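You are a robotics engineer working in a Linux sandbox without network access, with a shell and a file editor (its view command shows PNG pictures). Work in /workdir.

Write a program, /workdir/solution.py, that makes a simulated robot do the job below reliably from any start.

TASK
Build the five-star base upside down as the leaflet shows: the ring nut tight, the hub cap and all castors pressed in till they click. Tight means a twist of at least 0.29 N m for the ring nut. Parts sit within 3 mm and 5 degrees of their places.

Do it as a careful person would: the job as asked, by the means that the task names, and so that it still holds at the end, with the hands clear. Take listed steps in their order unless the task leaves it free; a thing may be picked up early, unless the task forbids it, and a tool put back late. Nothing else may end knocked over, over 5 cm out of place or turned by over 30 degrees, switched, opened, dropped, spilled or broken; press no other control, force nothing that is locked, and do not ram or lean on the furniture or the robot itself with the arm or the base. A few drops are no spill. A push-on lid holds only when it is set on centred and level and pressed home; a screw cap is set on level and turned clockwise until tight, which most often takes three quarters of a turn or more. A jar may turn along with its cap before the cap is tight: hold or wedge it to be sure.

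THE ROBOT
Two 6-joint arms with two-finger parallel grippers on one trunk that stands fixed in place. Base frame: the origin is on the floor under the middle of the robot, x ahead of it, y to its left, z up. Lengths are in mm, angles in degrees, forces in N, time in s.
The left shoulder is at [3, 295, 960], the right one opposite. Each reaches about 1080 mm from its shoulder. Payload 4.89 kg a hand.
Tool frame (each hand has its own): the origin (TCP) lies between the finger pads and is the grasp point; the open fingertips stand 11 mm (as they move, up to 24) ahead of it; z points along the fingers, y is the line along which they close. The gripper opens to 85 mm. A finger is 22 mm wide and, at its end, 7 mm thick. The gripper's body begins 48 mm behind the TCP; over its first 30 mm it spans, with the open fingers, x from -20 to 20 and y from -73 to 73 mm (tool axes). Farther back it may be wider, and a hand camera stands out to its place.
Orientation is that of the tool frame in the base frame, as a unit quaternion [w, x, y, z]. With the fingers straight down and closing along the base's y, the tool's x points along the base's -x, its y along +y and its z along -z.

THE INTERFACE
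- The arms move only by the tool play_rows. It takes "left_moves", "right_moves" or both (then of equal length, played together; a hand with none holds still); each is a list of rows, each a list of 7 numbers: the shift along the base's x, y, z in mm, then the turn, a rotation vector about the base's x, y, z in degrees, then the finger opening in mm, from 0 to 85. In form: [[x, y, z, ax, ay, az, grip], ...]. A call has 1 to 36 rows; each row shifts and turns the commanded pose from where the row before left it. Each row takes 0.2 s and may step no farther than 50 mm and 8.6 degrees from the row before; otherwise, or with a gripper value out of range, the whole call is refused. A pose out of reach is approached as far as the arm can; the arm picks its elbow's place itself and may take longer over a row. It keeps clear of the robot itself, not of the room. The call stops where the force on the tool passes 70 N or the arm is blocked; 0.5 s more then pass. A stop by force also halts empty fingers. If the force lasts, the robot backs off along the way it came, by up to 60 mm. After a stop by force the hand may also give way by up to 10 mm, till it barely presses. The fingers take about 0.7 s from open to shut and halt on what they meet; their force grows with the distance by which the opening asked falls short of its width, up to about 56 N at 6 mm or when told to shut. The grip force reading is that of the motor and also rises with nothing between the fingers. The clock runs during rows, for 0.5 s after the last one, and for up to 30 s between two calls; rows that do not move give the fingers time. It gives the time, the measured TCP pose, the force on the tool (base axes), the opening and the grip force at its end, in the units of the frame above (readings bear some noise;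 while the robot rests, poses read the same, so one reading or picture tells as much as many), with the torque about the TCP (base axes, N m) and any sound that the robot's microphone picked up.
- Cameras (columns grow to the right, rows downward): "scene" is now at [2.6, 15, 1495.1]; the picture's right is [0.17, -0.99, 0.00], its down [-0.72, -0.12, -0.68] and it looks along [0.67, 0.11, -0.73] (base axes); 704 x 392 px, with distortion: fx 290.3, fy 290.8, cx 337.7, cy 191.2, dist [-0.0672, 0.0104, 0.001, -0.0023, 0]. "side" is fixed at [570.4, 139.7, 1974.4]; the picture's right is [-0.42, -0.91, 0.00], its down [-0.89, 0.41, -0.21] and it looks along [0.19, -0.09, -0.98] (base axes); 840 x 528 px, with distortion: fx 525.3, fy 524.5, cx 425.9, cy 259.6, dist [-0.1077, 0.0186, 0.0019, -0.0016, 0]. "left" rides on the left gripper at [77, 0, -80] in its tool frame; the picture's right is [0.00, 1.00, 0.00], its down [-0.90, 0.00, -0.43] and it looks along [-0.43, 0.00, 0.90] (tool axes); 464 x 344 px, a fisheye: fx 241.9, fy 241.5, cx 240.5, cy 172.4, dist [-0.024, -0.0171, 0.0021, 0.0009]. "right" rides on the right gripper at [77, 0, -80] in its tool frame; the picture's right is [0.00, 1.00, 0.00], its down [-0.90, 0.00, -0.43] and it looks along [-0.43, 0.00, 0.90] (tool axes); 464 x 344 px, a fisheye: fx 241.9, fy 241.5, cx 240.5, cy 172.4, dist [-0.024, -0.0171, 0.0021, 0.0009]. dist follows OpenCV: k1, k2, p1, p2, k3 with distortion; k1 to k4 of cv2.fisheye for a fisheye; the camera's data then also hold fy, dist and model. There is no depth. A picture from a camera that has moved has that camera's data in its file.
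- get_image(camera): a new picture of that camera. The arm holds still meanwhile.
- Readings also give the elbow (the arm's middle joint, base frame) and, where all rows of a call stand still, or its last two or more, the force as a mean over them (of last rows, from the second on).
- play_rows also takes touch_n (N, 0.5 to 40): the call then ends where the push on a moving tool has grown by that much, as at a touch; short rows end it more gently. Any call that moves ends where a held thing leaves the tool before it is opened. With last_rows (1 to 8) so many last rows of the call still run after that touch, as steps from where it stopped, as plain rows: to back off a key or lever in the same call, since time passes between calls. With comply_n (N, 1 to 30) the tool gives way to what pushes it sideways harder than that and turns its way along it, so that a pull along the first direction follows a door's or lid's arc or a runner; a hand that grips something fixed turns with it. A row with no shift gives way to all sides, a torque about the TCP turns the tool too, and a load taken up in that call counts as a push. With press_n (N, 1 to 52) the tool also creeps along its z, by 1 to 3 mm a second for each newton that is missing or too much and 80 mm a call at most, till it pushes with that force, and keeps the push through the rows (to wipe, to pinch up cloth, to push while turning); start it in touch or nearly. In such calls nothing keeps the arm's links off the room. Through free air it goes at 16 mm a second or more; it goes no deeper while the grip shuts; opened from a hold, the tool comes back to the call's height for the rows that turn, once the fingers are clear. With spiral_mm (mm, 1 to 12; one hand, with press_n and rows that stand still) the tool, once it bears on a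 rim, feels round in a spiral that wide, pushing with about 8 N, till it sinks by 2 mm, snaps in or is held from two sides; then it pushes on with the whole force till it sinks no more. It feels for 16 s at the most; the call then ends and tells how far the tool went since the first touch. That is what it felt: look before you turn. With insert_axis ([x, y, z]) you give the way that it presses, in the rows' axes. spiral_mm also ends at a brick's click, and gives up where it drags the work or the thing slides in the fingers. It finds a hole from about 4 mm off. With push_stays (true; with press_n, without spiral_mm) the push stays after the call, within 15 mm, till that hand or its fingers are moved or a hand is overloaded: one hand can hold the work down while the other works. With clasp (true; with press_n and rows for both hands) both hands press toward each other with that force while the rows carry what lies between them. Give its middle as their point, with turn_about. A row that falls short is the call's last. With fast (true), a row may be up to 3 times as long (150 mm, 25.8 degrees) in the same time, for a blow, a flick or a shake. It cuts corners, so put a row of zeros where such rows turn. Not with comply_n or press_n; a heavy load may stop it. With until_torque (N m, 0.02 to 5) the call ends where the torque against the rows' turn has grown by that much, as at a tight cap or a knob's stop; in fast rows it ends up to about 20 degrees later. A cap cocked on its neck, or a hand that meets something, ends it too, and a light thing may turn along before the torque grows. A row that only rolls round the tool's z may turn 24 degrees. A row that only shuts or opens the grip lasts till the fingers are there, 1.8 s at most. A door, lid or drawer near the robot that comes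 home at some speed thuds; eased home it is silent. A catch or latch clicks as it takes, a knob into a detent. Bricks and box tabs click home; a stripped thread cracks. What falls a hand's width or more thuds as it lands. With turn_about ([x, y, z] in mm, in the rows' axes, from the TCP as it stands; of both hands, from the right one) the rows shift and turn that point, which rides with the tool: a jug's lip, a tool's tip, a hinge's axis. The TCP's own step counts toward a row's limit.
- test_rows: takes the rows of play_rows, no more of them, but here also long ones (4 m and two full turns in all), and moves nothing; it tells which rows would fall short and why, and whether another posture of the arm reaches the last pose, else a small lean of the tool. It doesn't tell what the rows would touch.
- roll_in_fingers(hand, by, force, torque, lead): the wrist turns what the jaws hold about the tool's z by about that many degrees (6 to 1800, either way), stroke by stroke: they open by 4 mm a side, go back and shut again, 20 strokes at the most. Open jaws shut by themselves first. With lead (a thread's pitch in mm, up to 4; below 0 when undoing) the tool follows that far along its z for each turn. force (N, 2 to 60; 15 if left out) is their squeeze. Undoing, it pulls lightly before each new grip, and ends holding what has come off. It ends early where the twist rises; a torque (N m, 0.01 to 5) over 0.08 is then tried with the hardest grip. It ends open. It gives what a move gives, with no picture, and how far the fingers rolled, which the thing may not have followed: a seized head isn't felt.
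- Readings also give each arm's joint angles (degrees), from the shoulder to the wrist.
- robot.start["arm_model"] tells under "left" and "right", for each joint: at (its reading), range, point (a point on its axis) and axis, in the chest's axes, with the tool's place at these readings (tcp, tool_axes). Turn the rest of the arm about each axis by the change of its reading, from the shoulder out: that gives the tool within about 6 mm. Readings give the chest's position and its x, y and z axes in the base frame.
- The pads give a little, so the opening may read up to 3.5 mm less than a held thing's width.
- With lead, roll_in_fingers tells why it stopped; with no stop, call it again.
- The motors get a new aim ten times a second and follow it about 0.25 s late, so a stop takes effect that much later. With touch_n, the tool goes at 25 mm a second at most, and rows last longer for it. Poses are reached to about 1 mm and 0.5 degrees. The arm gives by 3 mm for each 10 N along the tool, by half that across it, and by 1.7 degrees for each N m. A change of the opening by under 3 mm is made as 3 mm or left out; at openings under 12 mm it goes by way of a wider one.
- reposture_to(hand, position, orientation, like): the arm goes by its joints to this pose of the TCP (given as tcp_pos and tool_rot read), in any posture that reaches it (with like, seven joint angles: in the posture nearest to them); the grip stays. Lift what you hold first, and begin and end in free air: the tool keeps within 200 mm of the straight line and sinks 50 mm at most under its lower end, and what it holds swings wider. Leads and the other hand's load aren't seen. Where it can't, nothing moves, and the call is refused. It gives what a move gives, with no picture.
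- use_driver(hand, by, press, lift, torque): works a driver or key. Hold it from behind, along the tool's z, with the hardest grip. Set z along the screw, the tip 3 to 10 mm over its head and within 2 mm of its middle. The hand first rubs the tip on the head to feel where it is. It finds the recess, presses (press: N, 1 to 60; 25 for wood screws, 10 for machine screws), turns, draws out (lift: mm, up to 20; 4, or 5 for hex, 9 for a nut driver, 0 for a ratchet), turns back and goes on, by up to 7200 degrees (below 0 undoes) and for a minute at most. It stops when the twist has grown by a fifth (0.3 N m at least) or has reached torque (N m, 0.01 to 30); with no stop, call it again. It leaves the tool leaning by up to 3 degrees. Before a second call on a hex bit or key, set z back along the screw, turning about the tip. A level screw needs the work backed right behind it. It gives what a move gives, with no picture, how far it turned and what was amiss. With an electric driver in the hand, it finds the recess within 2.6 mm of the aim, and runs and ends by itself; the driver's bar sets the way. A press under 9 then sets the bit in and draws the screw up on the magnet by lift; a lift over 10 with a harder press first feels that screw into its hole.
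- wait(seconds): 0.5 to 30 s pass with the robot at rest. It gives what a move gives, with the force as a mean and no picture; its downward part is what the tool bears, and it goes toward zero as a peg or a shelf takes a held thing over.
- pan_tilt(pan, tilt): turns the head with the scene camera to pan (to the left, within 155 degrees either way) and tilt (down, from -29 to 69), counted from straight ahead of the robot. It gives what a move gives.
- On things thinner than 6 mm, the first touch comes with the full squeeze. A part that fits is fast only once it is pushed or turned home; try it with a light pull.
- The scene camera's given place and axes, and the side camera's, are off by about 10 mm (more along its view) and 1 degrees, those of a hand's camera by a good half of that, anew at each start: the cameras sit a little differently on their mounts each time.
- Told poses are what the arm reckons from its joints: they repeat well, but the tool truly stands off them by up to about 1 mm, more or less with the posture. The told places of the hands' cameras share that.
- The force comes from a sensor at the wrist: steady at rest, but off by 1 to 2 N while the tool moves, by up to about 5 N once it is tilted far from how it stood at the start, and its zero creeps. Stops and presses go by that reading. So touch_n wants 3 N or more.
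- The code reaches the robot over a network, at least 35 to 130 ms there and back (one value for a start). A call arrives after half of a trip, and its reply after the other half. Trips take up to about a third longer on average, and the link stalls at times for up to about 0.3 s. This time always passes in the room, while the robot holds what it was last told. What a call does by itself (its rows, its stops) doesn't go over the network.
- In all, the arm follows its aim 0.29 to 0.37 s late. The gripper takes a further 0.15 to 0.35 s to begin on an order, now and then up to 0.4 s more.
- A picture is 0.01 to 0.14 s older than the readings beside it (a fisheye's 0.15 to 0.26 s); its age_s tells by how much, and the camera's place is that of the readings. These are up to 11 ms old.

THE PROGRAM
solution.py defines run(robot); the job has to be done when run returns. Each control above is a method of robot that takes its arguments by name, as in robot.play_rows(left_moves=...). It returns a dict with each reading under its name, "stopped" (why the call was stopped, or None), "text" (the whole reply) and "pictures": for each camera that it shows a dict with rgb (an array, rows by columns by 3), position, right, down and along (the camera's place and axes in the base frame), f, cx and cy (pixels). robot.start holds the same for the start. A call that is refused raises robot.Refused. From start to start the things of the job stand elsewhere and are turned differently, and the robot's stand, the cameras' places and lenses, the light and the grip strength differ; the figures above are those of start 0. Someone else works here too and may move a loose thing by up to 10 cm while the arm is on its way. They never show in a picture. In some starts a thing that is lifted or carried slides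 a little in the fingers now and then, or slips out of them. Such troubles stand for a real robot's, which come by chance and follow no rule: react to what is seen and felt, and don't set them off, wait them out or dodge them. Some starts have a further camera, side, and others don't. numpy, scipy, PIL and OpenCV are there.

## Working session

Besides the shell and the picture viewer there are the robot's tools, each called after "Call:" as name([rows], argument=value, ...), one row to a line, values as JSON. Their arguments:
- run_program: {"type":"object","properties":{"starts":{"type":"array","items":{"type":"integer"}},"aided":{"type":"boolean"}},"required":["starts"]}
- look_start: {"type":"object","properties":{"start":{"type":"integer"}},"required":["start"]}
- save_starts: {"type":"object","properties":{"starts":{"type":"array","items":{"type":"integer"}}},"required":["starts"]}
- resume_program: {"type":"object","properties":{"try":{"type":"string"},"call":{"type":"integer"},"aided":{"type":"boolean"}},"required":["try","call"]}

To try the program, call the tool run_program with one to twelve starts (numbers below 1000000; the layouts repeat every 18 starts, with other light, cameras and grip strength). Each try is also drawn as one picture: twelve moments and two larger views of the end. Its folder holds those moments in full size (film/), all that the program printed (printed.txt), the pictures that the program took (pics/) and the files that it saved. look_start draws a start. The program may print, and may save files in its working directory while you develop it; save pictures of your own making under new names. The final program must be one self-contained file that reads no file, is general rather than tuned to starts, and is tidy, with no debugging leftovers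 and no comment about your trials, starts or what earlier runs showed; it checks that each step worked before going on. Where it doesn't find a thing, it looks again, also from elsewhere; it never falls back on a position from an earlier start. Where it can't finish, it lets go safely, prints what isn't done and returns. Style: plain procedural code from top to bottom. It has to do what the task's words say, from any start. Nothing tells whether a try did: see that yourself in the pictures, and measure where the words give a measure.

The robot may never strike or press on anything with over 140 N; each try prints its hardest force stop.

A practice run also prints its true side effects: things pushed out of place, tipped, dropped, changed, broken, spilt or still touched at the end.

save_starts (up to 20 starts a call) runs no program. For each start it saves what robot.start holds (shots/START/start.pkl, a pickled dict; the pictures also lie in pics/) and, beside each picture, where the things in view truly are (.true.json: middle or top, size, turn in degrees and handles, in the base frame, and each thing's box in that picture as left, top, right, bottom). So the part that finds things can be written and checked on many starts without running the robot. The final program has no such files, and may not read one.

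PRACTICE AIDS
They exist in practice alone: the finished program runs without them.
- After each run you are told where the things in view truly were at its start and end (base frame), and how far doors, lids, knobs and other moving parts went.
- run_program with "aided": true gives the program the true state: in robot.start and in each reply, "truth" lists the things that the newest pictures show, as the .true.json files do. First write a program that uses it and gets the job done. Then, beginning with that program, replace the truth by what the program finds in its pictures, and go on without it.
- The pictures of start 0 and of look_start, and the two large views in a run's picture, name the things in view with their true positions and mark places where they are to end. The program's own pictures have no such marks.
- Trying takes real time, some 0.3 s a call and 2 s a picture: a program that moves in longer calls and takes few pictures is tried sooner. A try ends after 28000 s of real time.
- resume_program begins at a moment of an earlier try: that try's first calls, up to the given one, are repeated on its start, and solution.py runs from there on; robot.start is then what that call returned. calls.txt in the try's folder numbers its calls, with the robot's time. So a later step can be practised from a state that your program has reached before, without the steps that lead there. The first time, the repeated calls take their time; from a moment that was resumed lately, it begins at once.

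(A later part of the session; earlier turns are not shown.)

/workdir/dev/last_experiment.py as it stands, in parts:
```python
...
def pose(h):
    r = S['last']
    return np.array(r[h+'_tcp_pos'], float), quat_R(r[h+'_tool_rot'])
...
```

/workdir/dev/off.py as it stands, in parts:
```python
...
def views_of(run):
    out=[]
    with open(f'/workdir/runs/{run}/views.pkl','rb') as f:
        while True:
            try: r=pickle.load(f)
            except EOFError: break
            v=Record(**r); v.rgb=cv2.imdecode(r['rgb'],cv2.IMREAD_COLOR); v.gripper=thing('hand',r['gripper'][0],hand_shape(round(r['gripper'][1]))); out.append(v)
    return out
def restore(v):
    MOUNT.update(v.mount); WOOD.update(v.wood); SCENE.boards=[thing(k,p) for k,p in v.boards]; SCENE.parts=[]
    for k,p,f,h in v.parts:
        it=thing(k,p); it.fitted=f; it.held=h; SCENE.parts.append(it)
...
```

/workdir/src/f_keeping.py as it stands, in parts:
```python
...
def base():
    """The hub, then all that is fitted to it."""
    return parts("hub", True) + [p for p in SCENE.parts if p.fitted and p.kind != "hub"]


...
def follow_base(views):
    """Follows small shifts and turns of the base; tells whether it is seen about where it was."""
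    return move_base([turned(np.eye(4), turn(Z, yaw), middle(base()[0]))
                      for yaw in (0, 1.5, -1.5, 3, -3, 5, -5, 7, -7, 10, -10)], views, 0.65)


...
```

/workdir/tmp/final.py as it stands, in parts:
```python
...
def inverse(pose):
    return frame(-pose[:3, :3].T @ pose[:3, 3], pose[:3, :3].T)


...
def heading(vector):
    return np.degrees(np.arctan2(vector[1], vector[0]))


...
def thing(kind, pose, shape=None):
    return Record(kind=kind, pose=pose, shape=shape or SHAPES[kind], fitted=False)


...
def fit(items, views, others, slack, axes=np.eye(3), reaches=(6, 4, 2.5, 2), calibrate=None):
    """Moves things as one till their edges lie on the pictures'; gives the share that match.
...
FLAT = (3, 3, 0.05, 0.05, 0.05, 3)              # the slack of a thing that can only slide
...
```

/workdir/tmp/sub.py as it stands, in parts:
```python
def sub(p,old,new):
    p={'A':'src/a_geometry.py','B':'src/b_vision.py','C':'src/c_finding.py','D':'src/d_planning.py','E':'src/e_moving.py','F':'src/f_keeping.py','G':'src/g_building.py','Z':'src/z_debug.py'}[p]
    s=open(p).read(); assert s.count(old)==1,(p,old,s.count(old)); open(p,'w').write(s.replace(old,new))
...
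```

View /workdir/tmp/v.png

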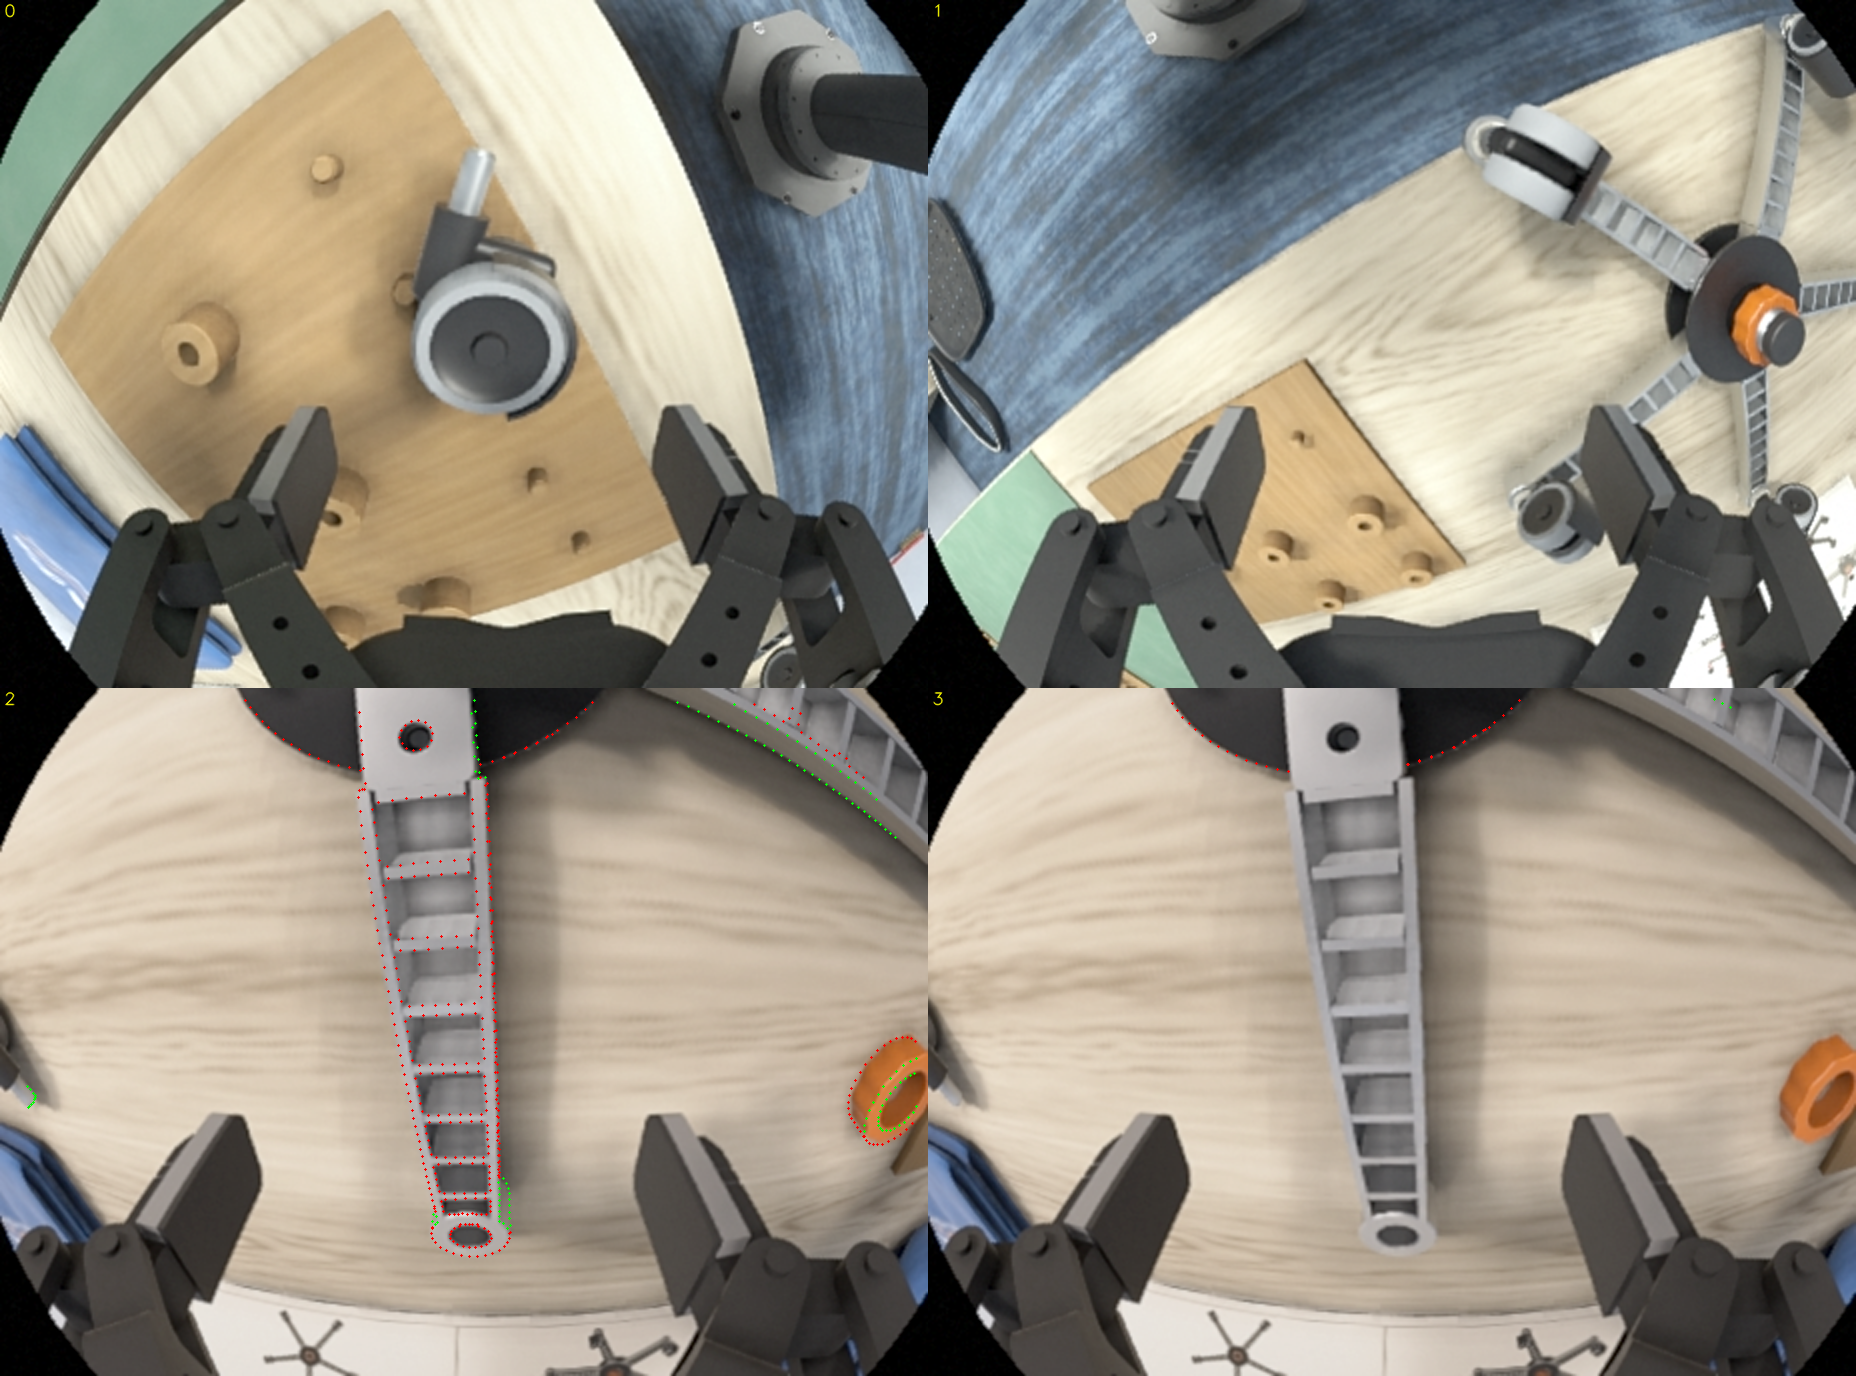

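```bash
cd /workdir; ls; ls src runs | head -80; wc -l src/*; cat src/f_keeping.py
```

```text
__pycache__
dev
pics
runs
shots
solution.py
src
start0
tmp
runs:
002_start1
003_start0
004_start0
005_start0
006_start0
007_start0
007_start1
007_start10
007_start11
007_start2
007_start3
007_start4
007_start5
007_start6
007_start7
007_start8
007_start9
008_start0
009_start0
010_start12
010_start13
010_start14
010_start15
011_start16
011_start17
011_start19
011_start21
012_start18
012_start20
012_start22
012_start23
013_start24
013_start26
013_start37
013_start39
014_start25
014_start27
014_start28
014_start29
015_start30
015_start31
015_start32
016_start33
016_start34
016_start35
016_start36
017_start35
017_start38
017_start40
017_start41
mock

src:
a_geometry.py
b_vision.py
c_finding.py
d_planning.py
e_moving.py
f_keeping.py
g_building.py
z_debug.py
  267 src/a_geometry.py
  168 src/b_vision.py
  273 src/c_finding.py
  374 src/d_planning.py
  167 src/e_moving.py
  161 src/f_keeping.py
  359 src/g_building.py
   84 src/z_debug.py
 1853 total
# ---------------------------------------------------------------------- keeping track of things

LOOKOUTS = {"left": [(745, 330), (935, 330), (935, 650), (745, 650)],
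            "right": [(745, -330), (935, -330), (925, -50), (745, -50)]}
TOURS = cycle([(0, 0, 0), (-40, -130, 30), (-100, 70, -40)])    # ahead, outwards and yaw


def survey():
    """Views of the whole table by both hands, from other places on each tour."""
    views, (ahead, outwards, yaw) = [], next(TOURS)
    for hand in HANDS:
        side = np.sign(SHOULDERS[hand][1])
        spots = [np.array([x + ahead, y + side * outwards, TOP]) for x, y in LOOKOUTS[hand]]
        for spot in [middle(hub) for hub in parts("hub", True)] + spots:
            views += look_at(hand, spot, turn(Z, side * yaw) @ DOWN, 330)
    return views


def calibrate(hand, hub, far_views):
    """Looks at the hub from four sides, to learn where it is and how the camera sits."""
    spot, views = middle(hub), []
    outward = turn(Z, heading(spot - SHOULDERS[hand]))
    for yaw, lean, aside in ((0, 30, 50), (-75, 20, 0), (0, 10, -50), (75, 20, 0)):
        views += look_at(hand, spot + aside * outward @ Y,
                         outward @ turn(Z, yaw) @ turn(Y, -lean) @ DOWN, 210)
    slack = (10, 10, 0.1, 0.2, 0.2, 5)
    fit([hub], views, [], slack, reaches=(26, 22, 18, 14, 10, 6, 4), calibrate=hand)
    rivals = [resting("hub", turn(Z, yaw), middle(hub)) for yaw in range(0, 72, 6)]
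    hub.pose = max(rivals, key=lambda rival: fit([rival], views, [], FLAT, reaches=(4, 2))).pose
    more = [view for view in far_views if view.hand == hand and clarity(view, hub) > 0.25]
    score = fit([hub], views + more, [], slack, reaches=(5, 4, 3, 2, 2), calibrate=hand)
    trace("calibrated", hand, len(views), round(score, 2), say(hub), MOUNT[hand][:3, 3], turn_vector(MOUNT[hand][:3, :3]))  #DBG
    if len(views) < 3 or score < 0.55:
        MOUNT[hand] = np.eye(4)
        raise RuntimeError("the hub isn't seen clearly")


def get_bearings():
    """Learns the table, the boards, the cameras and where the parts lie."""
    views = survey()
    learn_wood(views)
    find_furniture(views)
    spots = [guess.spot for guess in guesses("hub", views, [], SCENE.area)]
    if not spots:
        raise RuntimeError("the hub isn't in sight")
    SCENE.parts = [resting("hub", np.eye(3), min(spots, key=ground))]
    for hand in HANDS[::-1]:
        calibrate(hand, SCENE.parts[0], views)
    find_furniture(views)
    search_missing(views)
    SCENE.surveyed = True


def on_table(*without):
    without += tuple(arm.load for arm in ARMS.values())
    return [p for p in SCENE.parts if not any(p is item for item in without)]


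def base():
    """The hub, then all that is fitted to it."""
    return parts("hub", True) + [p for p in SCENE.parts if p.fitted and p.kind != "hub"]


def move_base(moves, views, enough):
    """Moves the base by the move that the views bear out best; tells whether they bear out any."""
    fitted, loose = base(), [p for p in SCENE.parts if not p.fitted]
    best = (0.45, fitted)
    for move in moves:
        rival = [thing(p.kind, move @ p.pose) for p in fitted]
        score = fit(rival, views, loose + rival, FLAT, reaches=(8, 4, 2))
        best = max(best, (score - abs(heading(move[:3, 0])) / 1000, rival), key=first)
        if best[0] > enough:
            break
    trace("base", round(best[0], 2), len(moves), change(fitted[0].pose, best[1][0].pose))  #DBG
    for item, rival in zip(fitted, best[1]):
        item.pose = rival.pose
    return best[1] is not fitted


def follow_base(views):
    """Follows small shifts and turns of the base; tells whether it is seen about where it was."""
    return move_base([turned(np.eye(4), turn(Z, yaw), middle(base()[0]))
                      for yaw in (0, 1.5, -1.5, 3, -3, 5, -5, 7, -7, 10, -10)], views, 0.65)


def find_base(views):
    """Finds the base where it was or, if it was moved, by its legs or its bare hub."""
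    centre, marks = middle(base()[0]), parts("leg", True) or base()
    views = best_views(views, base()[0], 4)
    if not follow_base(views):
        found = search(marks[0].kind, views, [p for p in SCENE.parts if not p.fitted], len(marks),
                       area_round(centre, 280))
        moves = [level_move(known.pose, seen.pose) for seen, known in product(found, marks)
                 if seen.pose[2, 2] > 0.99]
        move_base([move for move in moves if length(apply(move, centre) - centre) < 160], views, 1)


def sits_right(item, goal):
    """Whether a part lies well within the tolerance of a goal pose."""
    point, axis = STEM * (item.kind == "castor"), 0 if item.kind == "leg" else 2
    return (length(apply(item.pose, point) - apply(goal, point)) < 2.5
            and angle_between(item.pose[:3, axis], goal[:3, axis]) < 5)


def search_missing(views):
    """Looks on the table for the parts that aren't known."""
    for kind, count in COUNTS.items():
        if len(parts(kind)) < count:
            SCENE.parts += search(kind, views, on_table(), count - len(parts(kind)), SCENE.area)
    trace("stock", {name: len(parts(name)) for name in COUNTS})  #DBG


def search_aloft(kind, views):
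    """Looks for a part that lies unnoticed in one of its places or on top of other things."""
    for poses in vacancies(kind) if kind not in ("hub", "cap") else []:
        rivals = [thing(kind, pose) for pose in (poses if kind == "castor" else poses[:1])]
        merit, item = recognise(rivals, views, on_table(), 6)
        trace("   seat", round(merit, 2), say(item))  #DBG
        if merit > 0.5 and length((middle(item) - middle(rivals[0]))[:2]) < 45:
            return [item]
    return search(kind, views, on_table(), 1, SCENE.area, 33)


def take_stock(kind):
    """Checks the parts that can have moved and looks for the missing, most for those of a kind."""
    views = survey()
    if base():
        find_base(views)
    for item in on_table():
        movable = not item.fitted or item.kind == "leg" and not parts("plate", True)
        if movable and max(clarity(view, item) for view in views) > 0.45:
            merit, seen = recognise([item], views, on_table(item), 10)
            trace("   check", round(merit, 2), say(seen))  #DBG
            if merit < 0.4 or item.fitted and length(middle(seen) - middle(item)) > 8:
                forget(item)
            item.pose = level_move(item.pose, seen.pose) @ item.pose if item.fitted else seen.pose
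    search_missing(views)
    if len(parts(kind)) < COUNTS[kind]:
        views += survey()
        search_missing(views)
    if len(parts(kind)) < COUNTS[kind]:
        SCENE.parts += search_aloft(kind, views)


def inspect(hand, item, like, doubt):
    """Looks closely at a loose part from two sides, and round about if its merit there leaves
    doubt; tells whether it has been seen closely."""
    spot, others = middle(item), on_table(item)
    aside = turn(Z, -50 * np.sign(roll_of(hand, frame(spot, like)) + 0.1)) @ like
    views = look_at(hand, spot, aside, 175) + look_at(hand, spot, like, 165)
    merit, seen = recognise([item], views, others, 16) if views else (0, item)
    trace("inspect", round(merit, 2), say(seen), change(item.pose, seen.pose))  #DBG
    found = []
    if merit < doubt:
        views = look_at(hand, spot, aside, 300) + look_at(hand, spot, like, 300)
        found = search(item.kind, views, others, 1, area_round(spot, 130)) if views else []
    if merit < 0.33 and not found:
        forget(item)
        raise RuntimeError(f"the {item.kind} isn't where it was")
    item.pose = (found + [seen])[0].pose
    return not found
```

```bash
cd /workdir; cat src/g_building.py
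```

```text
# ---------------------------------------------------------------------------------- building

ORDER = ("hub", "leg", "plate", "nut", "cap", "bush", "castor")
CLICKING = ("cap", "castor")
# How deep each part goes into its place, how far short of that it may stop by a light push, and
# how far the hand stands back to see the place.
FITS = {"leg": (14.6, 3, 0), "plate": (43.5, 3, 75), "nut": (19.3, 3, 45), "cap": (10.5, 6, 35),
        "bush": (20, 8, 10), "castor": (22.1, 7, 25)}
TIGHT = 0.29                                    # N m


def lay_down(hand, target, doubt=10):
    """Sets the hand's load down on the table, which it may meet sooner or later by the doubt."""
    item, tool = ARMS[hand].load, target @ inverse(ARMS[hand].hold)
    travel(hand, shifted(tool, (10 + doubt) * Z))
    feel_down(hand, tool, doubt, 4)
    release(hand)
    item.pose = at_rest(item).pose


def lay_aside(hand):
    """Sets the hand's load down as low as it can lie, where it is out of the way of the legs."""
    arm, others = ARMS[hand], surroundings(ARMS[hand].load)
    heights = height_maps(others)
    planned = height_maps(others + [thing("leg", poses[0]) for poses in vacancies("leg")])
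    leans = [turn(axis, lean) for axis in (X, Y) for lean in range(-45, 46, 15)]
    ways = [resting(arm.load.kind, turn(Z, yaw) @ lean @ DOWN @ arm.hold[:3, :3], spot)
            for spot, yaw, lean in product(free_spots(planned), range(0, 360, 30), leans)]
    ways += arm.origins
    costs = hand_costs(hand, np.array([way.pose for way in ways]) @ inverse(arm.hold),
                       hand_points(arm.wide, round(arm.width)) - 2 * Z, heights)
    costs += [(middle(way)[2] - TOP) / 2 + length(corners(at_rest(way)) - corners(way)).max() / 4
              + 100 * (not has_room(way, heights)) + 20 * (not has_room(way, planned))
              for way in ways]
    if not np.isfinite(costs.min()):
        raise RuntimeError(f"there is no room to lay the {arm.load.kind} down")
    lay_down(hand, ways[np.argmin(costs)].pose, 15)


def pinch_away(item):
    """Takes a part wherever the fingers can and lays it aside; tells whether they can."""
    cost, hand, grip = cheapest_grip(pinches(item), height_maps(surroundings()))
    trace("pinch", round(cost, 1), hand, grip and grip.width, say(item))  #DBG
    if np.isfinite(cost):
        grasp(hand, grip.pose, grip, 9)
        arm = ARMS[hand]
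        arm.load, arm.hold, arm.origins = item, inverse(arm.pose) @ item.pose, []
        lay_aside(hand)
    return np.isfinite(cost)


def drag_away(item):
    """Draws a part into the open with the fingertips on its top; tells whether they get there."""
    heights, points = height_maps(surroundings(item)), apply(item.pose, item.shape.samples[:, 0])
    tops = points[points[:, 2] > points[:, 2].max() - 1.5]
    grips = [grip for top in tops[::len(tops) // 20 + 1] for grip in grips_round(
        top, top[2], 4, (0, 20, -20), range(0, 360, 30), length(top - middle(item)) / 8, room=0)]
    cost, hand, grip = cheapest_grip(grips, heights)

    def crowding(shift):
        swept = np.concatenate([points + share * shift for share in (0.2, 0.6, 1)])[:, None]
        return (100 * (middle(item)[0] + shift[0] < SCENE.area[0, 0] + 40)
                + sum(price * np.mean(sunk(heights[margin], swept) > 3)
                      for margin, price in ((1, 9), (9, 1), (45, 1))))

    shift = min(SPINS[:, :3, 0] * 45, key=crowding)
    trace("drag", round(cost, 1), hand, shift, say(item))  #DBG
    if np.isfinite(cost):
        hover(hand, grip.pose, grip.opening)
        feel_down(hand, grip.pose, 5, 3)
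        pose = ARMS[hand].pose
        pressed = shifted(pose, -1.5 * Z)
        play(hand, rows(hand, pose, pressed, 2) + rows(hand, pressed, shifted(pressed, shift), 5),
             touch_n=20)
        lift(hand, 30)
        item.pose = level_move(pose, ARMS[hand].pose) @ item.pose
    return np.isfinite(cost)


def make_room(item, goals):
    """Moves aside what blocks the places of a part, else the part itself or a neighbour of it."""
    blocked = not np.isfinite(plan(item, goals, 0).ahead.min())
    points = carried(goals, skin(item)) if blocked else corners(item)
    gaps = [(length(points - middle(p)).min() * (p is not item), p) for p in SCENE.parts
            if not p.fitted and not (blocked and p is item)]
    near = [part for gap, part in sorted(gaps, key=first) if gap < 100]
    if not (any(map(pinch_away, near)) or any(map(drag_away, near))):
        raise RuntimeError(f"there is no way to take the {item.kind} to its place")


def check_hold(hand, view):
    """Sees how the load lies in the fingers; it may have slid down or turned in them."""
    arm, item = ARMS[hand], ARMS[hand].load
    axes, pads = arm.pose[:3, :3], apply(arm.pose, 6 * Z)
    slack, spins, rivals = (1.5, 0.8, 0.7, 0.7, 1.5, 0.7), [0], []
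    if item.kind == "castor":           # it rolls easily about its axle
        slack, spins = (2, 2, 2, 3, 3, 3), (0, 10, -10, 20, -20, 32, -32)
    former = item.pose[:3, :3] @ arm.origins[0].pose[2, :3]     # what was up when it was lifted
    slides = [(0, Z), *product((3, 6, 10), [Z] if former[2] > 0.9 else [Z, former])]
    for spin, (drop, up), tip in product(spins, slides, (0, 7, -7)):
        if abs(spin) < 15 or not (drop or tip):
            pose = shifted(item.pose @ frame(rotation=turn(Y, spin)), -drop * up)
            rival = thing(item.kind, turned(pose, turn(axes[:, 1], tip), pads))
            share = fit([rival], [view], on_table(), slack, axes)
            doubt = 0.08 * bool(drop or tip) + 0.005 * abs(spin)
            rivals.append((support(rival, [view], on_table(), share - doubt), share, rival.pose))
    _, share, pose = max(rivals, key=first)
    trace("hold", round(share, 2), change(arm.hold, inverse(arm.pose) @ pose))  #DBG
    if share < 0.4:
        raise RuntimeError(f"the {item.kind} has turned in the fingers")
    item.pose, arm.hold = pose, inverse(arm.pose) @ pose


def push_home(hand, kind, tool, spiral):
    """Lowers the load into its place and presses it if it has to click; tells if it is home."""
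    def press(force, count, **options):
        play(hand, still(hand, count), press_n=force, insert_axis=[0, 0, -1], **options)
        return (ARMS[hand].pose - tool)[2, 3]

    (depth, short, _), clicks = FITS[kind], ROBOT.clicks
    left = feel_down(hand, tool, 6, 3)
    if left > max(depth - 5, short):
        left = press(10, 3, spiral_mm=spiral)
    if short < left < depth - 3:                # caught on the way in
        left = press(12, 3, spiral_mm=2)
    trace("left", round(left, 1), (ARMS[hand].pose - tool)[:2, 3])  #DBG
    near = -4.5 < left < short
    for force in (25, 40, 52, 52):
        if kind in CLICKING and near and ROBOT.clicks == clicks:
            press(force, 5)
    return ROBOT.clicks > clicks if kind in CLICKING else near


def install(hand, target):
    """Puts the hand's load into its place on the base and lets go of it there."""
    arm, item = ARMS[hand], ARMS[hand].load
    depth, _, back = FITS[item.kind]
    carrier = nearest_seat(item.kind, target)[0]
    seat = inverse(carrier.pose) @ target
    for spiral in (4, 5, 6, 7):
        tool = carrier.pose @ seat @ inverse(arm.hold)
        travel(hand, shifted(tool, (depth + 22) * Z - back * unit(tool[:3, 0] * (1, 1, 0))))
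        view = look(hand)
        check_hold(hand, view)
        if not follow_base([view]):
            raise RuntimeError("the base isn't where it was")
        before = carrier.pose  #DBG
        stack = [p for p in base() if length((p.pose - carrier.pose)[:2, 3]) < 5]
        score = (  #DBG
        fit(stack, [view], SCENE.parts, np.divide(FLAT, 3), reaches=(3, 2))
        ); trace("carrier", round(score, 2), change(before, carrier.pose))  #DBG
        tool = carrier.pose @ seat @ inverse(arm.hold)
        travel(hand, shifted(tool, (depth + 7) * Z))
        if push_home(hand, item.kind, tool, spiral):
            item.fitted = item.kind in CLICKING
            release(hand)
            return confirm(hand, item, carrier, seat)
        lift(hand, depth + 25)
    raise RuntimeError(f"the {item.kind} didn't go into its place")


def confirm(hand, item, carrier, seat):
    """Looks whether a part that was let go sits in its place, and keeps where that is."""
    item.pose = carrier.pose @ seat
    views = look_at(hand, middle(item), ARMS[hand].pose[:3, :3], 165)
    if not follow_base(views):
        raise RuntimeError("the base isn't where it was")
    goal = item.pose = carrier.pose @ seat
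    score = fit([item], views, on_table(), (2, 2, 1, 1, 1, 2))
    trace("confirm", round(score, 2), change(goal, item.pose))  #DBG
    if not (item.fitted or score > 0.4 and sits_right(item, goal)):
        raise RuntimeError(f"the {item.kind} doesn't sit right")
    item.pose, item.fitted = goal, True
    fit([item], views, on_table(), np.divide(FLAT, 3), reaches=(3, 2))


def slide_base(site):
    """Draws the hub, with the legs on its pins, over the table to another site."""
    hub = parts("hub")[0]
    choice = choose(hub, plan(hub, site[None], 0))
    if not np.isfinite(choice.cost):
        raise RuntimeError("the hub is out of reach")
    hand, arm = choice.hand, ARMS[choice.hand]
    grasp(hand, hub.pose @ choice.grip.pose, choice.grip)
    start = arm.pose
    play(hand, rows(hand, start, site @ inverse(hub.pose) @ start, 5, 1.5), touch_n=15)
    for item in base():
        item.pose = level_move(start, arm.pose) @ item.pose
    release(hand)
    if not follow_base(look_at(hand, middle(hub), arm.pose[:3, :3], 260)):
        raise RuntimeError("the base didn't follow the hand")


def advance(kind):
    """Takes the handiest loose part of a kind to its place, or a step nearer to it."""
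    if not parts(kind, False) or not parts("hub"):
        raise RuntimeError(f"no loose {kind} is in sight")
    hub = parts("hub")[0]
    site = building_site(hub) if kind in ("hub", "leg") else hub.pose
    if hub.fitted and not np.allclose(site, hub.pose):
        return slide_base(site)
    goals = (site @ [frame(rotation=spoke) for spoke in STAR] if kind == "hub"
             else np.concatenate(vacancies(kind)))
    choice = handiest(parts(kind, False), goals)
    item = choice.item
    for doubt in (0.45 if kind == "castor" else 0.6, 0.33, 0.33):
        hand, like = choice.hand, (choice.pose @ choice.grip.pose)[:3, :3]
        if not np.isfinite(choice.cost):
            hand, like = nearest_hand(middle(item)), DOWN
        sure = inspect(hand, item, like, doubt)
        choice = handiest([item], goals)
        if sure:
            break
    if not np.isfinite(choice.cost) or ROBOT.misses % 3 == 2:
        return make_room(item, goals)
    hand, arm = choice.hand, ARMS[choice.hand]
    grasp(hand, choice.pose @ choice.grip.pose, choice.grip)
    arm.load, arm.hold = item, inverse(arm.pose) @ choice.pose
    arm.origins = [thing(kind, choice.pose)]
    choice.grip.price += 2                      # it stays so if this grip fails the part
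    (install if choice.direct and kind != "hub" else lay_down)(hand, choice.target)
    choice.grip.price -= 2
    if choice.direct and kind == "hub":
        sure = inspect(hand, item, arm.pose[:3, :3], 0.6)
        item.fitted = sure and length((item.pose - choice.target)[:3, 3]) < 12


def align_legs():
    """Pinches each leg that has swung on its pins back into line."""
    hub = parts("hub")[0]
    hand = nearest_hand(middle(hub))
    views = [view for yaw in (-35, 35) for view in
             look_at(hand, middle(hub), turn(Z, yaw) @ DOWN, 300)]
    if not follow_base(views):
        raise RuntimeError("the base isn't where it was")
    for leg in parts("leg"):
        goal = hub.pose @ nearest_seat("leg", leg.pose)[1]
        score = fit([leg], views, on_table(), FLAT, reaches=(8, 4, 2))
        trace("leg", round(score, 2), change(goal, leg.pose))  #DBG
        if score > 0.45 and angle_between(leg.pose[:3, 0], goal[:3, 0]) > 1.1:
            grips = grips_round((150, 0, 22), 9, 26, LEANS[:5], (0, 180), pose=goal, room=24)
            cost, hand, grip = cheapest_grip(grips, height_maps(surroundings(leg)))
            if np.isfinite(cost):
                grasp(hand, grip.pose, grip)
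                release(hand)
                leg.pose = goal


def roll_nut(hand, step, count, **options):
    """Rolls the hand clockwise by so many steps; gives why it was stopped, if it was."""
    return play(hand, [[0, 0, 0, *map(float, step * ARMS[hand].pose[:3, 2]), 0]] * count, **options)


def twist_nut(hand):
    """Winds up the twist on the snug nut by degrees, pressing so that the base stays; gives the
    most that the nut has borne at rest."""
    arm, twist = ARMS[hand], 0
    for force in (20, 20, 20, 25, 30, 35, 40):
        roll_nut(hand, 0.75, 2, press_n=force)
        play(hand, still(hand, 3), press_n=force)
        twist = max(twist, arm.twist - arm.idle_twist)
        if twist > 1.8 * TIGHT:
            break
    return twist


def tighten():
    """Screws the ring nut down stroke by stroke, till it bears more twist than is asked."""
    align_legs()
    hub, nut = parts("hub")[0], parts("nut")[0]
    place = hub.pose[:3, 3] + (50.5 + fingertip(55)) * Z
    hand = nearest_hand(place)
    for _ in range(6):
        grasp(hand, tool_at(hand, place, -Z, 156), Record(width=55, opening=70))
        snug = roll_nut(hand, 8.5, 36, press_n=8, until_torque=0.18)
        twist = twist_nut(hand) if snug else 0
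        release(hand)
        trace("stroke", snug, round(twist, 2))  #DBG
        SCENE.tight = twist > 1.2 * TIGHT
        if SCENE.tight:
            nut.pose = hub.pose @ frame(47.6 * Z)
        if snug and not follow_base(look_at(hand, middle(hub), DOWN, 300)):
            raise RuntimeError("the base isn't where it was")
        if SCENE.tight:
            return
    raise RuntimeError("the ring nut doesn't get tight")


def recover(kind):
    """Frees the hands after a mishap and looks the table over."""
    for hand, arm in ARMS.items():
        if arm.opening == 0 and not arm.load:
            release(hand)
        if arm.pose[2, 3] < TOP + 130:
            lift(hand, 70)
        if arm.load and base():
            find_base([look(hand)])
        if arm.load:
            lay_aside(hand)
    if SCENE.surveyed:
        take_stock(kind)


def next_step():
    """The first step of the leaflet that isn't done, if there is one."""
    if not SCENE.surveyed:
        return Record(name="finding the parts", kind="hub", do=get_bearings)
    for kind in ORDER:
        missing = COUNTS[kind] - len(parts(kind, True))
        if missing:
            return Record(name=f"fitting {missing} {kind}(s)", kind=kind, do=partial(advance, kind))
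        if kind == "nut" and not SCENE.tight:
            return Record(name="tightening the ring nut", kind=kind, do=tighten)
    return None


def build():
    """Does step after step, recovering from mishaps, till all are done or one keeps failing."""
    tries, troubled = Counter(), False
    while (step := next_step()) and tries[step.name] < 18:
        tries[step.name] += 1
        try:
            if troubled:
                recover(step.kind)
            else:
                step.do()
            troubled = False
        except (RuntimeError, ROBOT.link.Refused) as mishap:
            print(f"Mishap: {mishap}.")
            trace_mishap(mishap, step)  #DBG
            troubled = True


def stand_clear(hand):
    """Lets go of what the hand holds and takes it away from the work."""
    arm = ARMS[hand]
    try:
        if arm.load:
            lay_aside(hand)
        elif arm.opening == 0:
            release(hand)
        travel(hand, PARKS[hand], 85)
    except (RuntimeError, ROBOT.link.Refused) as mishap:
        print(f"Mishap: {mishap}.")
        if arm.load:
            feel_down(hand, shifted(arm.pose, (TOP - arm.pose[2, 3]) * Z))
            release(hand)
        lift(hand, 80)


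def run(robot):
    ROBOT.link = robot
    cv2.setNumThreads(1)
    note(robot.start)
    build()
    for hand in sorted(HANDS, key=lambda side: ARMS[side].pose[2, 3]):
        stand_clear(hand)
    undone = next_step()
    print(f"Not done: {undone.name} and the steps after it." if undone else "The base is built.")
```

```bash
cd /workdir; cat src/e_moving.py; cat tmp/x6.py; cat tmp/sub.py
```

```text
# ------------------------------------------------------------------------------------ moving

ROBOT = Record(link=None, clicks=0, misses=0)
# For each arm: its readings, the opening asked for, the one with which it lets go, what it holds
# and the pose of that in the tool frame.
ARMS = {hand: Record(pose=None, width=85, twist=0, opening=85, wide=85, load=None, hold=None)
        for hand in HANDS}
PARKS = {"left": frame((560, 640, 1000), DOWN), "right": frame((560, -560, 1000), DOWN)}


def note(reply):
    """Keeps the readings of a reply, and moves what a hand holds along with it."""
    for hand, arm in ARMS.items():
        w, *axis = reply[hand + "_tool_rot"]
        angle = 2 * np.degrees(np.arctan2(length(np.array(axis)), w))
        arm.pose = frame(reply[hand + "_tcp_pos"], turn(unit(np.array(axis)), angle))
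        arm.width, arm.twist = reply[hand + "_gripper_width"], reply[hand + "_moment"][2]
        if arm.load:
            arm.load.pose = arm.pose @ arm.hold
    heard = [line for line in reply.get("text", "").splitlines() if line.startswith("heard")]
    ROBOT.clicks += any("snap" in line or "click" in line for line in heard)


def rows(hand, start, end, stride, angle=8):
    """Equal rows from one pose to another, with the hand's opening."""
    step = np.r_[end[:3, 3] - start[:3, 3], turn_vector(end[:3, :3] @ start[:3, :3].T)]
    count = int(np.ceil(max(length(step[:3]) / stride, length(step[3:]) / angle) - 0.002))
    return [[*map(float, step / max(count, 1)), float(ARMS[hand].opening)]] * count


def still(hand, count):
    return [[0, 0, 0, 0, 0, 0, float(ARMS[hand].opening)]] * count


def play(hand, moves, **options):
    """Plays rows with one hand; gives why they were stopped, if they were."""
    arm, stopped = ARMS[hand], None
    while moves and not stopped:
        reply = ROBOT.link.play_rows(**{hand + "_moves": moves[:36]}, **options)
        note(reply)
        trace_reply(hand, moves[:36], options, reply)  #DBG
        moves, stopped = moves[36:], reply["stopped"]
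    if arm.load and (arm.width < 8 or "left the tool" in (stopped or "")):
        lost, arm.load = arm.load, None
        forget(lost)
        raise RuntimeError(f"the {lost.kind} slipped out of the fingers")
    return stopped


def set_fingers(hand, opening):
    ARMS[hand].opening = opening
    play(hand, still(hand, 1))


def bulk(hand, opening):
    """Points on the hand and on its load in the tool frame, now and at another opening."""
    arm = ARMS[hand]
    points = hand_points(round(opening or arm.width), round(arm.width))
    return np.r_[points, apply(arm.hold, skin(arm.load))] if arm.load else points


def lift(hand, height):
    pose = ARMS[hand].pose
    play(hand, rows(hand, pose, shifted(pose, height * Z), 15))


def route(hand, goal, opening):
    """Tool poses from above the hand's pose to above the goal, clear of all that is known."""
    start = ARMS[hand].pose
    shift, bend = (goal - start)[:3, 3], turn_vector(swing(start[:3, 2], goal[:3, 2]))
    roll, last = roll_of(hand, start), roll_of(hand, goal)
    count = int(max(length(shift) / 65, (abs(last - roll) + length(bend)) / 15)) + 1
    way = np.array([tool_at(hand, start[:3, 3] + share * shift, turn(bend, share) @ start[:3, 2],
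                            roll + share * (last - roll))
                    for share in np.linspace(0, 1, 2 * count + 1)])
    heights = height_maps(surroundings(ARMS[hand].load), (18, 45))
    if count > 2 and not ARMS[hand].load:       # high enough for parts that aren't known
        heights[18] = np.maximum(heights[18], TOP + 72)
    joints = wrist(hand, way[:, :3, 3], way[:, :3, 2]).joints
    level = way[:, 2, 3] + np.maximum(sunk(heights[18], carried(way, bulk(hand, opening))) + 24,
                                      np.maximum(sunk(heights[45], joints - 70 * Z), 0))
    level = np.max([level, np.r_[level[1:], 0], np.r_[0, level[:-1]]], axis=0)
    rising, falling = np.maximum.accumulate(level), np.maximum.accumulate(level[::-1])[::-1]
    way[:, 2, 3] = np.minimum(rising, falling)
    return [within_reach(hand, pose) for pose in way[::2]]


def within_reach(hand, pose):
    """The pose, drawn towards the shoulder as far as it is beyond the arm's reach."""
    excess = max(wrist(hand, pose[:3, 3], pose[:3, 2]).stretch - 811, 0)
    return shifted(pose, 1.05 * excess * unit((SHOULDERS[hand] - pose[:3, 3]) * (1, 1, 0)))


def travel(hand, goal, opening=None):
    """Takes the hand up, over what is in its way and down to the goal, the other hand parked."""
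    arm, other = ARMS[hand], HANDS[hand == "left"]
    if goal is not PARKS[hand] and length((ARMS[other].pose - PARKS[other])[:3, 3]) > 30:
        travel(other, PARKS[other])
    goal = within_reach(hand, goal)
    way = route(hand, goal, opening)
    moves = rows(hand, arm.pose, way[0], 20 if arm.load else 40) + still(hand, 1)
    arm.opening = opening or arm.opening
    for start, end in zip(way, way[1:]):
        moves += rows(hand, start, end, *((35, 9) if arm.load else (80, 20)))
    moves += still(hand, 1) + rows(hand, way[-1], goal, 30) + still(hand, 1)
    if play(hand, moves, fast=True) or length((arm.pose - goal)[:3, 3]) > 12:
        raise RuntimeError(f"the {hand} hand was held up on its way")
    if abs(arm.width - arm.opening) > 2 and not arm.load:
        set_fingers(hand, arm.opening)


def feel_down(hand, goal, beyond=0, stride=5, up=Z):
    """Lowers the hand to the goal and so far beyond, or till it touches; gives the height left."""
    arm = ARMS[hand]
    above = shifted(goal, (arm.pose - goal)[2, 3] * up / up[2])
    play(hand, rows(hand, arm.pose, above, 5, 2)
         + rows(hand, above, shifted(goal, -beyond * Z), stride), touch_n=5)
    return (arm.pose - goal)[2, 3]


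def hover(hand, tool, opening):
    """Takes the hand to just above all that lies round a tool pose."""
    points = apply(tool, hand_points(opening, opening))
    above = sunk(height_maps(surroundings(), (9,))[9], points) + 6
    travel(hand, shifted(tool, above * Z), opening)


def grasp(hand, tool, grip, leeway=4):
    """Comes down to the tool pose and shuts the fingers on what is there."""
    arm = ARMS[hand]
    ROBOT.misses += 1
    MISSES.append(tool)
    hover(hand, tool, grip.opening)
    along_pads = Z - tool[2, 1] * tool[:3, 1]
    if all(feel_down(hand, tool, up=along_pads) > 3 for _ in range(2)):
        raise RuntimeError("the fingers met something on their way down")
    arm.wide, arm.idle_twist = grip.opening, arm.twist
    set_fingers(hand, 0)
    if arm.width < 8 or not -2 - leeway < arm.width - grip.width < leeway:
        release(hand)
        raise RuntimeError("the part wasn't between the fingers")
    ROBOT.misses = 0
    MISSES.pop()


def release(hand):
    """Opens the fingers and draws them back."""
    arm = ARMS[hand]
    arm.load = None
    set_fingers(hand, arm.wide)
    play(hand, rows(hand, arm.pose, arm.pose @ frame(-25 * Z), 25))


def look(hand):
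    arm = ARMS[hand]
    view = new_view(hand, ROBOT.link.get_image(camera=hand)["pictures"][hand], arm.pose, arm.width)
    trace_view(view)  #DBG
    return view


def look_at(hand, point, like, distance):
    """A view of the point, in a list that is empty if the hand can't take one."""
    pose = viewpoint(hand, point, like, distance)
    if pose is None:
        return []
    travel(hand, pose, None if ARMS[hand].load else 85)
    return [look(hand)]
exec(open('dev/off.py').read())
V=views_of('017_start40'); restore(V[96]); b=SCENE.boards[1]; print(b.pose[:3,3],heading(b.pose[:3,0]))
for p in b.shape.prisms[1:]: print(apply(b.pose,p.corners.mean(0)),end=' ')
print()
ims=[overlay(V[96],[],zoom=2),overlay(V[106],[],zoom=2)]
V=views_of('017_start38'); i=int(sys.argv[1]); v=V[i]; restore(v)
fitted=base(); loose=[p for p in SCENE.parts if not p.fitted]
ims.append(overlay(v,SCENE.parts,zoom=2))
for yaw in (0, 1.5, -1.5, 3, -3, 5, -5, 7, -7, 10, -10):
    move=turned(np.eye(4), turn(Z, yaw), middle(base()[0])); rival=[thing(p.kind, move @ p.pose) for p in fitted]
    s=fit(rival,[v],loose+rival,FLAT,reaches=(8,4,2)); print(yaw,round(s,2),round(heading((rival[0].pose@inverse(fitted[0].pose))[:3,0]),1),[round(outline(v,r,loose+rival).weight.sum()) for r in rival])
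    if yaw==10: ims.append(overlay(v,rival,rival+loose,zoom=2))
mont(ims,2)
def sub(p,old,new):
    p={'A':'src/a_geometry.py','B':'src/b_vision.py','C':'src/c_finding.py','D':'src/d_planning.py','E':'src/e_moving.py','F':'src/f_keeping.py','G':'src/g_building.py','Z':'src/z_debug.py'}[p]
    s=open(p).read(); assert s.count(old)==1,(p,old,s.count(old)); open(p,'w').write(s.replace(old,new))
def between(p,start,end,new):
    p={'A':'src/a_geometry.py','B':'src/b_vision.py','C':'src/c_finding.py','D':'src/d_planning.py','E':'src/e_moving.py','F':'src/f_keeping.py','G':'src/g_building.py','Z':'src/z_debug.py'}[p]
    s=open(p).read(); assert s.count(start)==1,(start,s.count(start)); i=s.index(start); j=s.index(end,i); open(p,'w').write(s[:i]+new+s[j:])
```

```bash
cd /workdir; cp -r src tmp/src_v15; cat > tmp/e1.py <<'EOF'
exec(open('tmp/sub.py').read())
sub('F','''    best = (0.45, fitted)
    for move in moves:
        rival = [thing(p.kind, move @ p.pose) for p in fitted]
        score = fit(rival, views, loose + rival, FLAT, reaches=(8, 4, 2))
        best = max(best, (score - abs(heading(move[:3, 0])) / 1000, rival), key=first)
''','''    best = (0, fitted)
    for move in moves:
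        rival, yaw = [thing(p.kind, move @ p.pose) for p in fitted], abs(heading(move[:3, 0]))
        score = fit(rival, views, loose + rival, FLAT, reaches=(8, 4, 2))
        if score > 0.45:                        # the smaller turn is the likelier one
            best = max(best, (score - min(yaw / 100, 0.08) - yaw / 1000, rival), key=first)
''')
EOF
python3 tmp/e1.py; cat > tmp/x7.py <<'EOF'
exec(open('dev/off.py').read())
V=views_of('017_start38'); v=V[39]; restore(v)
p0=base()[0].pose.copy()
print(follow_base([v]), heading((base()[0].pose@inverse(p0))[:3,0]))
EOF
python3 tmp/x7.py; grep -h " base " runs/01[67]_*/log.txt | awk '{print}' | sort -k3 -n | head -20
```

```text
 819.4 base 0.6 11 moved [-0.3 -1.3  0. ] [-0.  -0.   0.2]
 522.0 base 0.65 11 moved [-0.1 -0.  -0. ] [0.  0.  0.1]
 854.8 base 0.65 11 moved [1.  1.2 0. ] [ 0.  -0.  -0.4]
 215.3 base 0.66 11 moved [ 0.2 -0.8  0. ] [-0.  -0.  10.3]
 436.9 base 0.66 11 moved [-0.   0.2 -0. ] [0.  0.  0.1]
 666.8 base 0.66 11 moved [0.6 1.  0. ] [0.  0.  0.1]
 730.5 base 0.66 11 moved [-0.  -0.4 -0. ] [ 0. -0. -0.]
 788.9 base 0.66 11 moved [-0.1 -0.7  0. ] [-0.  -0.   0.2]
 889.2 base 0.66 11 moved [ 0.  -0.7 -0. ] [0.  0.  0.6]
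1244.6 base 0.66 11 moved [-0.6  0.1 -0. ] [ 0.  -0.   0.1]
 405.8 base 0.67 11 moved [ 0.1 -0.6 -0. ] [-0.   0.  -0.2]
 664.9 base 0.67 11 moved [0.9 0.3 0. ] [ 0.   0.  -0.1]
 998.0 base 0.67 11 moved [ 0.2 -0.   0. ] [0. 0. 0.]
 496.2 base 0.68 11 moved [-0.2  0.1  0. ] [-0. -0. -0.]
1353.3 base 0.68 11 moved [0.1 0.2 0. ] [-0.  0. -0.]
 512.1 base 0.69 11 moved [-0.7  0.9 -0. ] [0.  0.  0.2]
 620.1 base 0.69 11 moved [-1.7  2.6 -0. ] [-0.  -0.  -1.5]
 615.5 base 0.7 11 moved [-0.6  1.4  0. ] [ 0.  -0.  -0.3]
 752.2 base 0.7 11 moved [0.3 0.3 0. ] [ 0. -0.  0.]
 833.7 base 0.7 11 moved [-0.6 -1.1 -0. ] [-0.   0.  -0.2]Traceback (most recent call last):
  File "/workdir/tmp/x7.py", line 4, in <module>
    print(follow_base([v]), heading((base()[0].pose@inverse(p0))[:3,0]))
          ~~~~~~~~~~~^^^^^
  File "/workdir/src/f_keeping.py", line 83, in follow_base
    return move_base([turned(np.eye(4), turn(Z, yaw), middle(base()[0]))
                      for yaw in (0, 1.5, -1.5, 3, -3, 5, -5, 7, -7, 10, -10)], views, 0.65)
  File "/workdir/src/f_keeping.py", line 75, in move_base
    trace("base", round(best[0], 2), len(moves), change(fitted[0].pose, best[1][0].pose))  #DBG
                                                 ^^^^^^
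NameError: name 'change' is not defined. Did you mean: 'range'?
```

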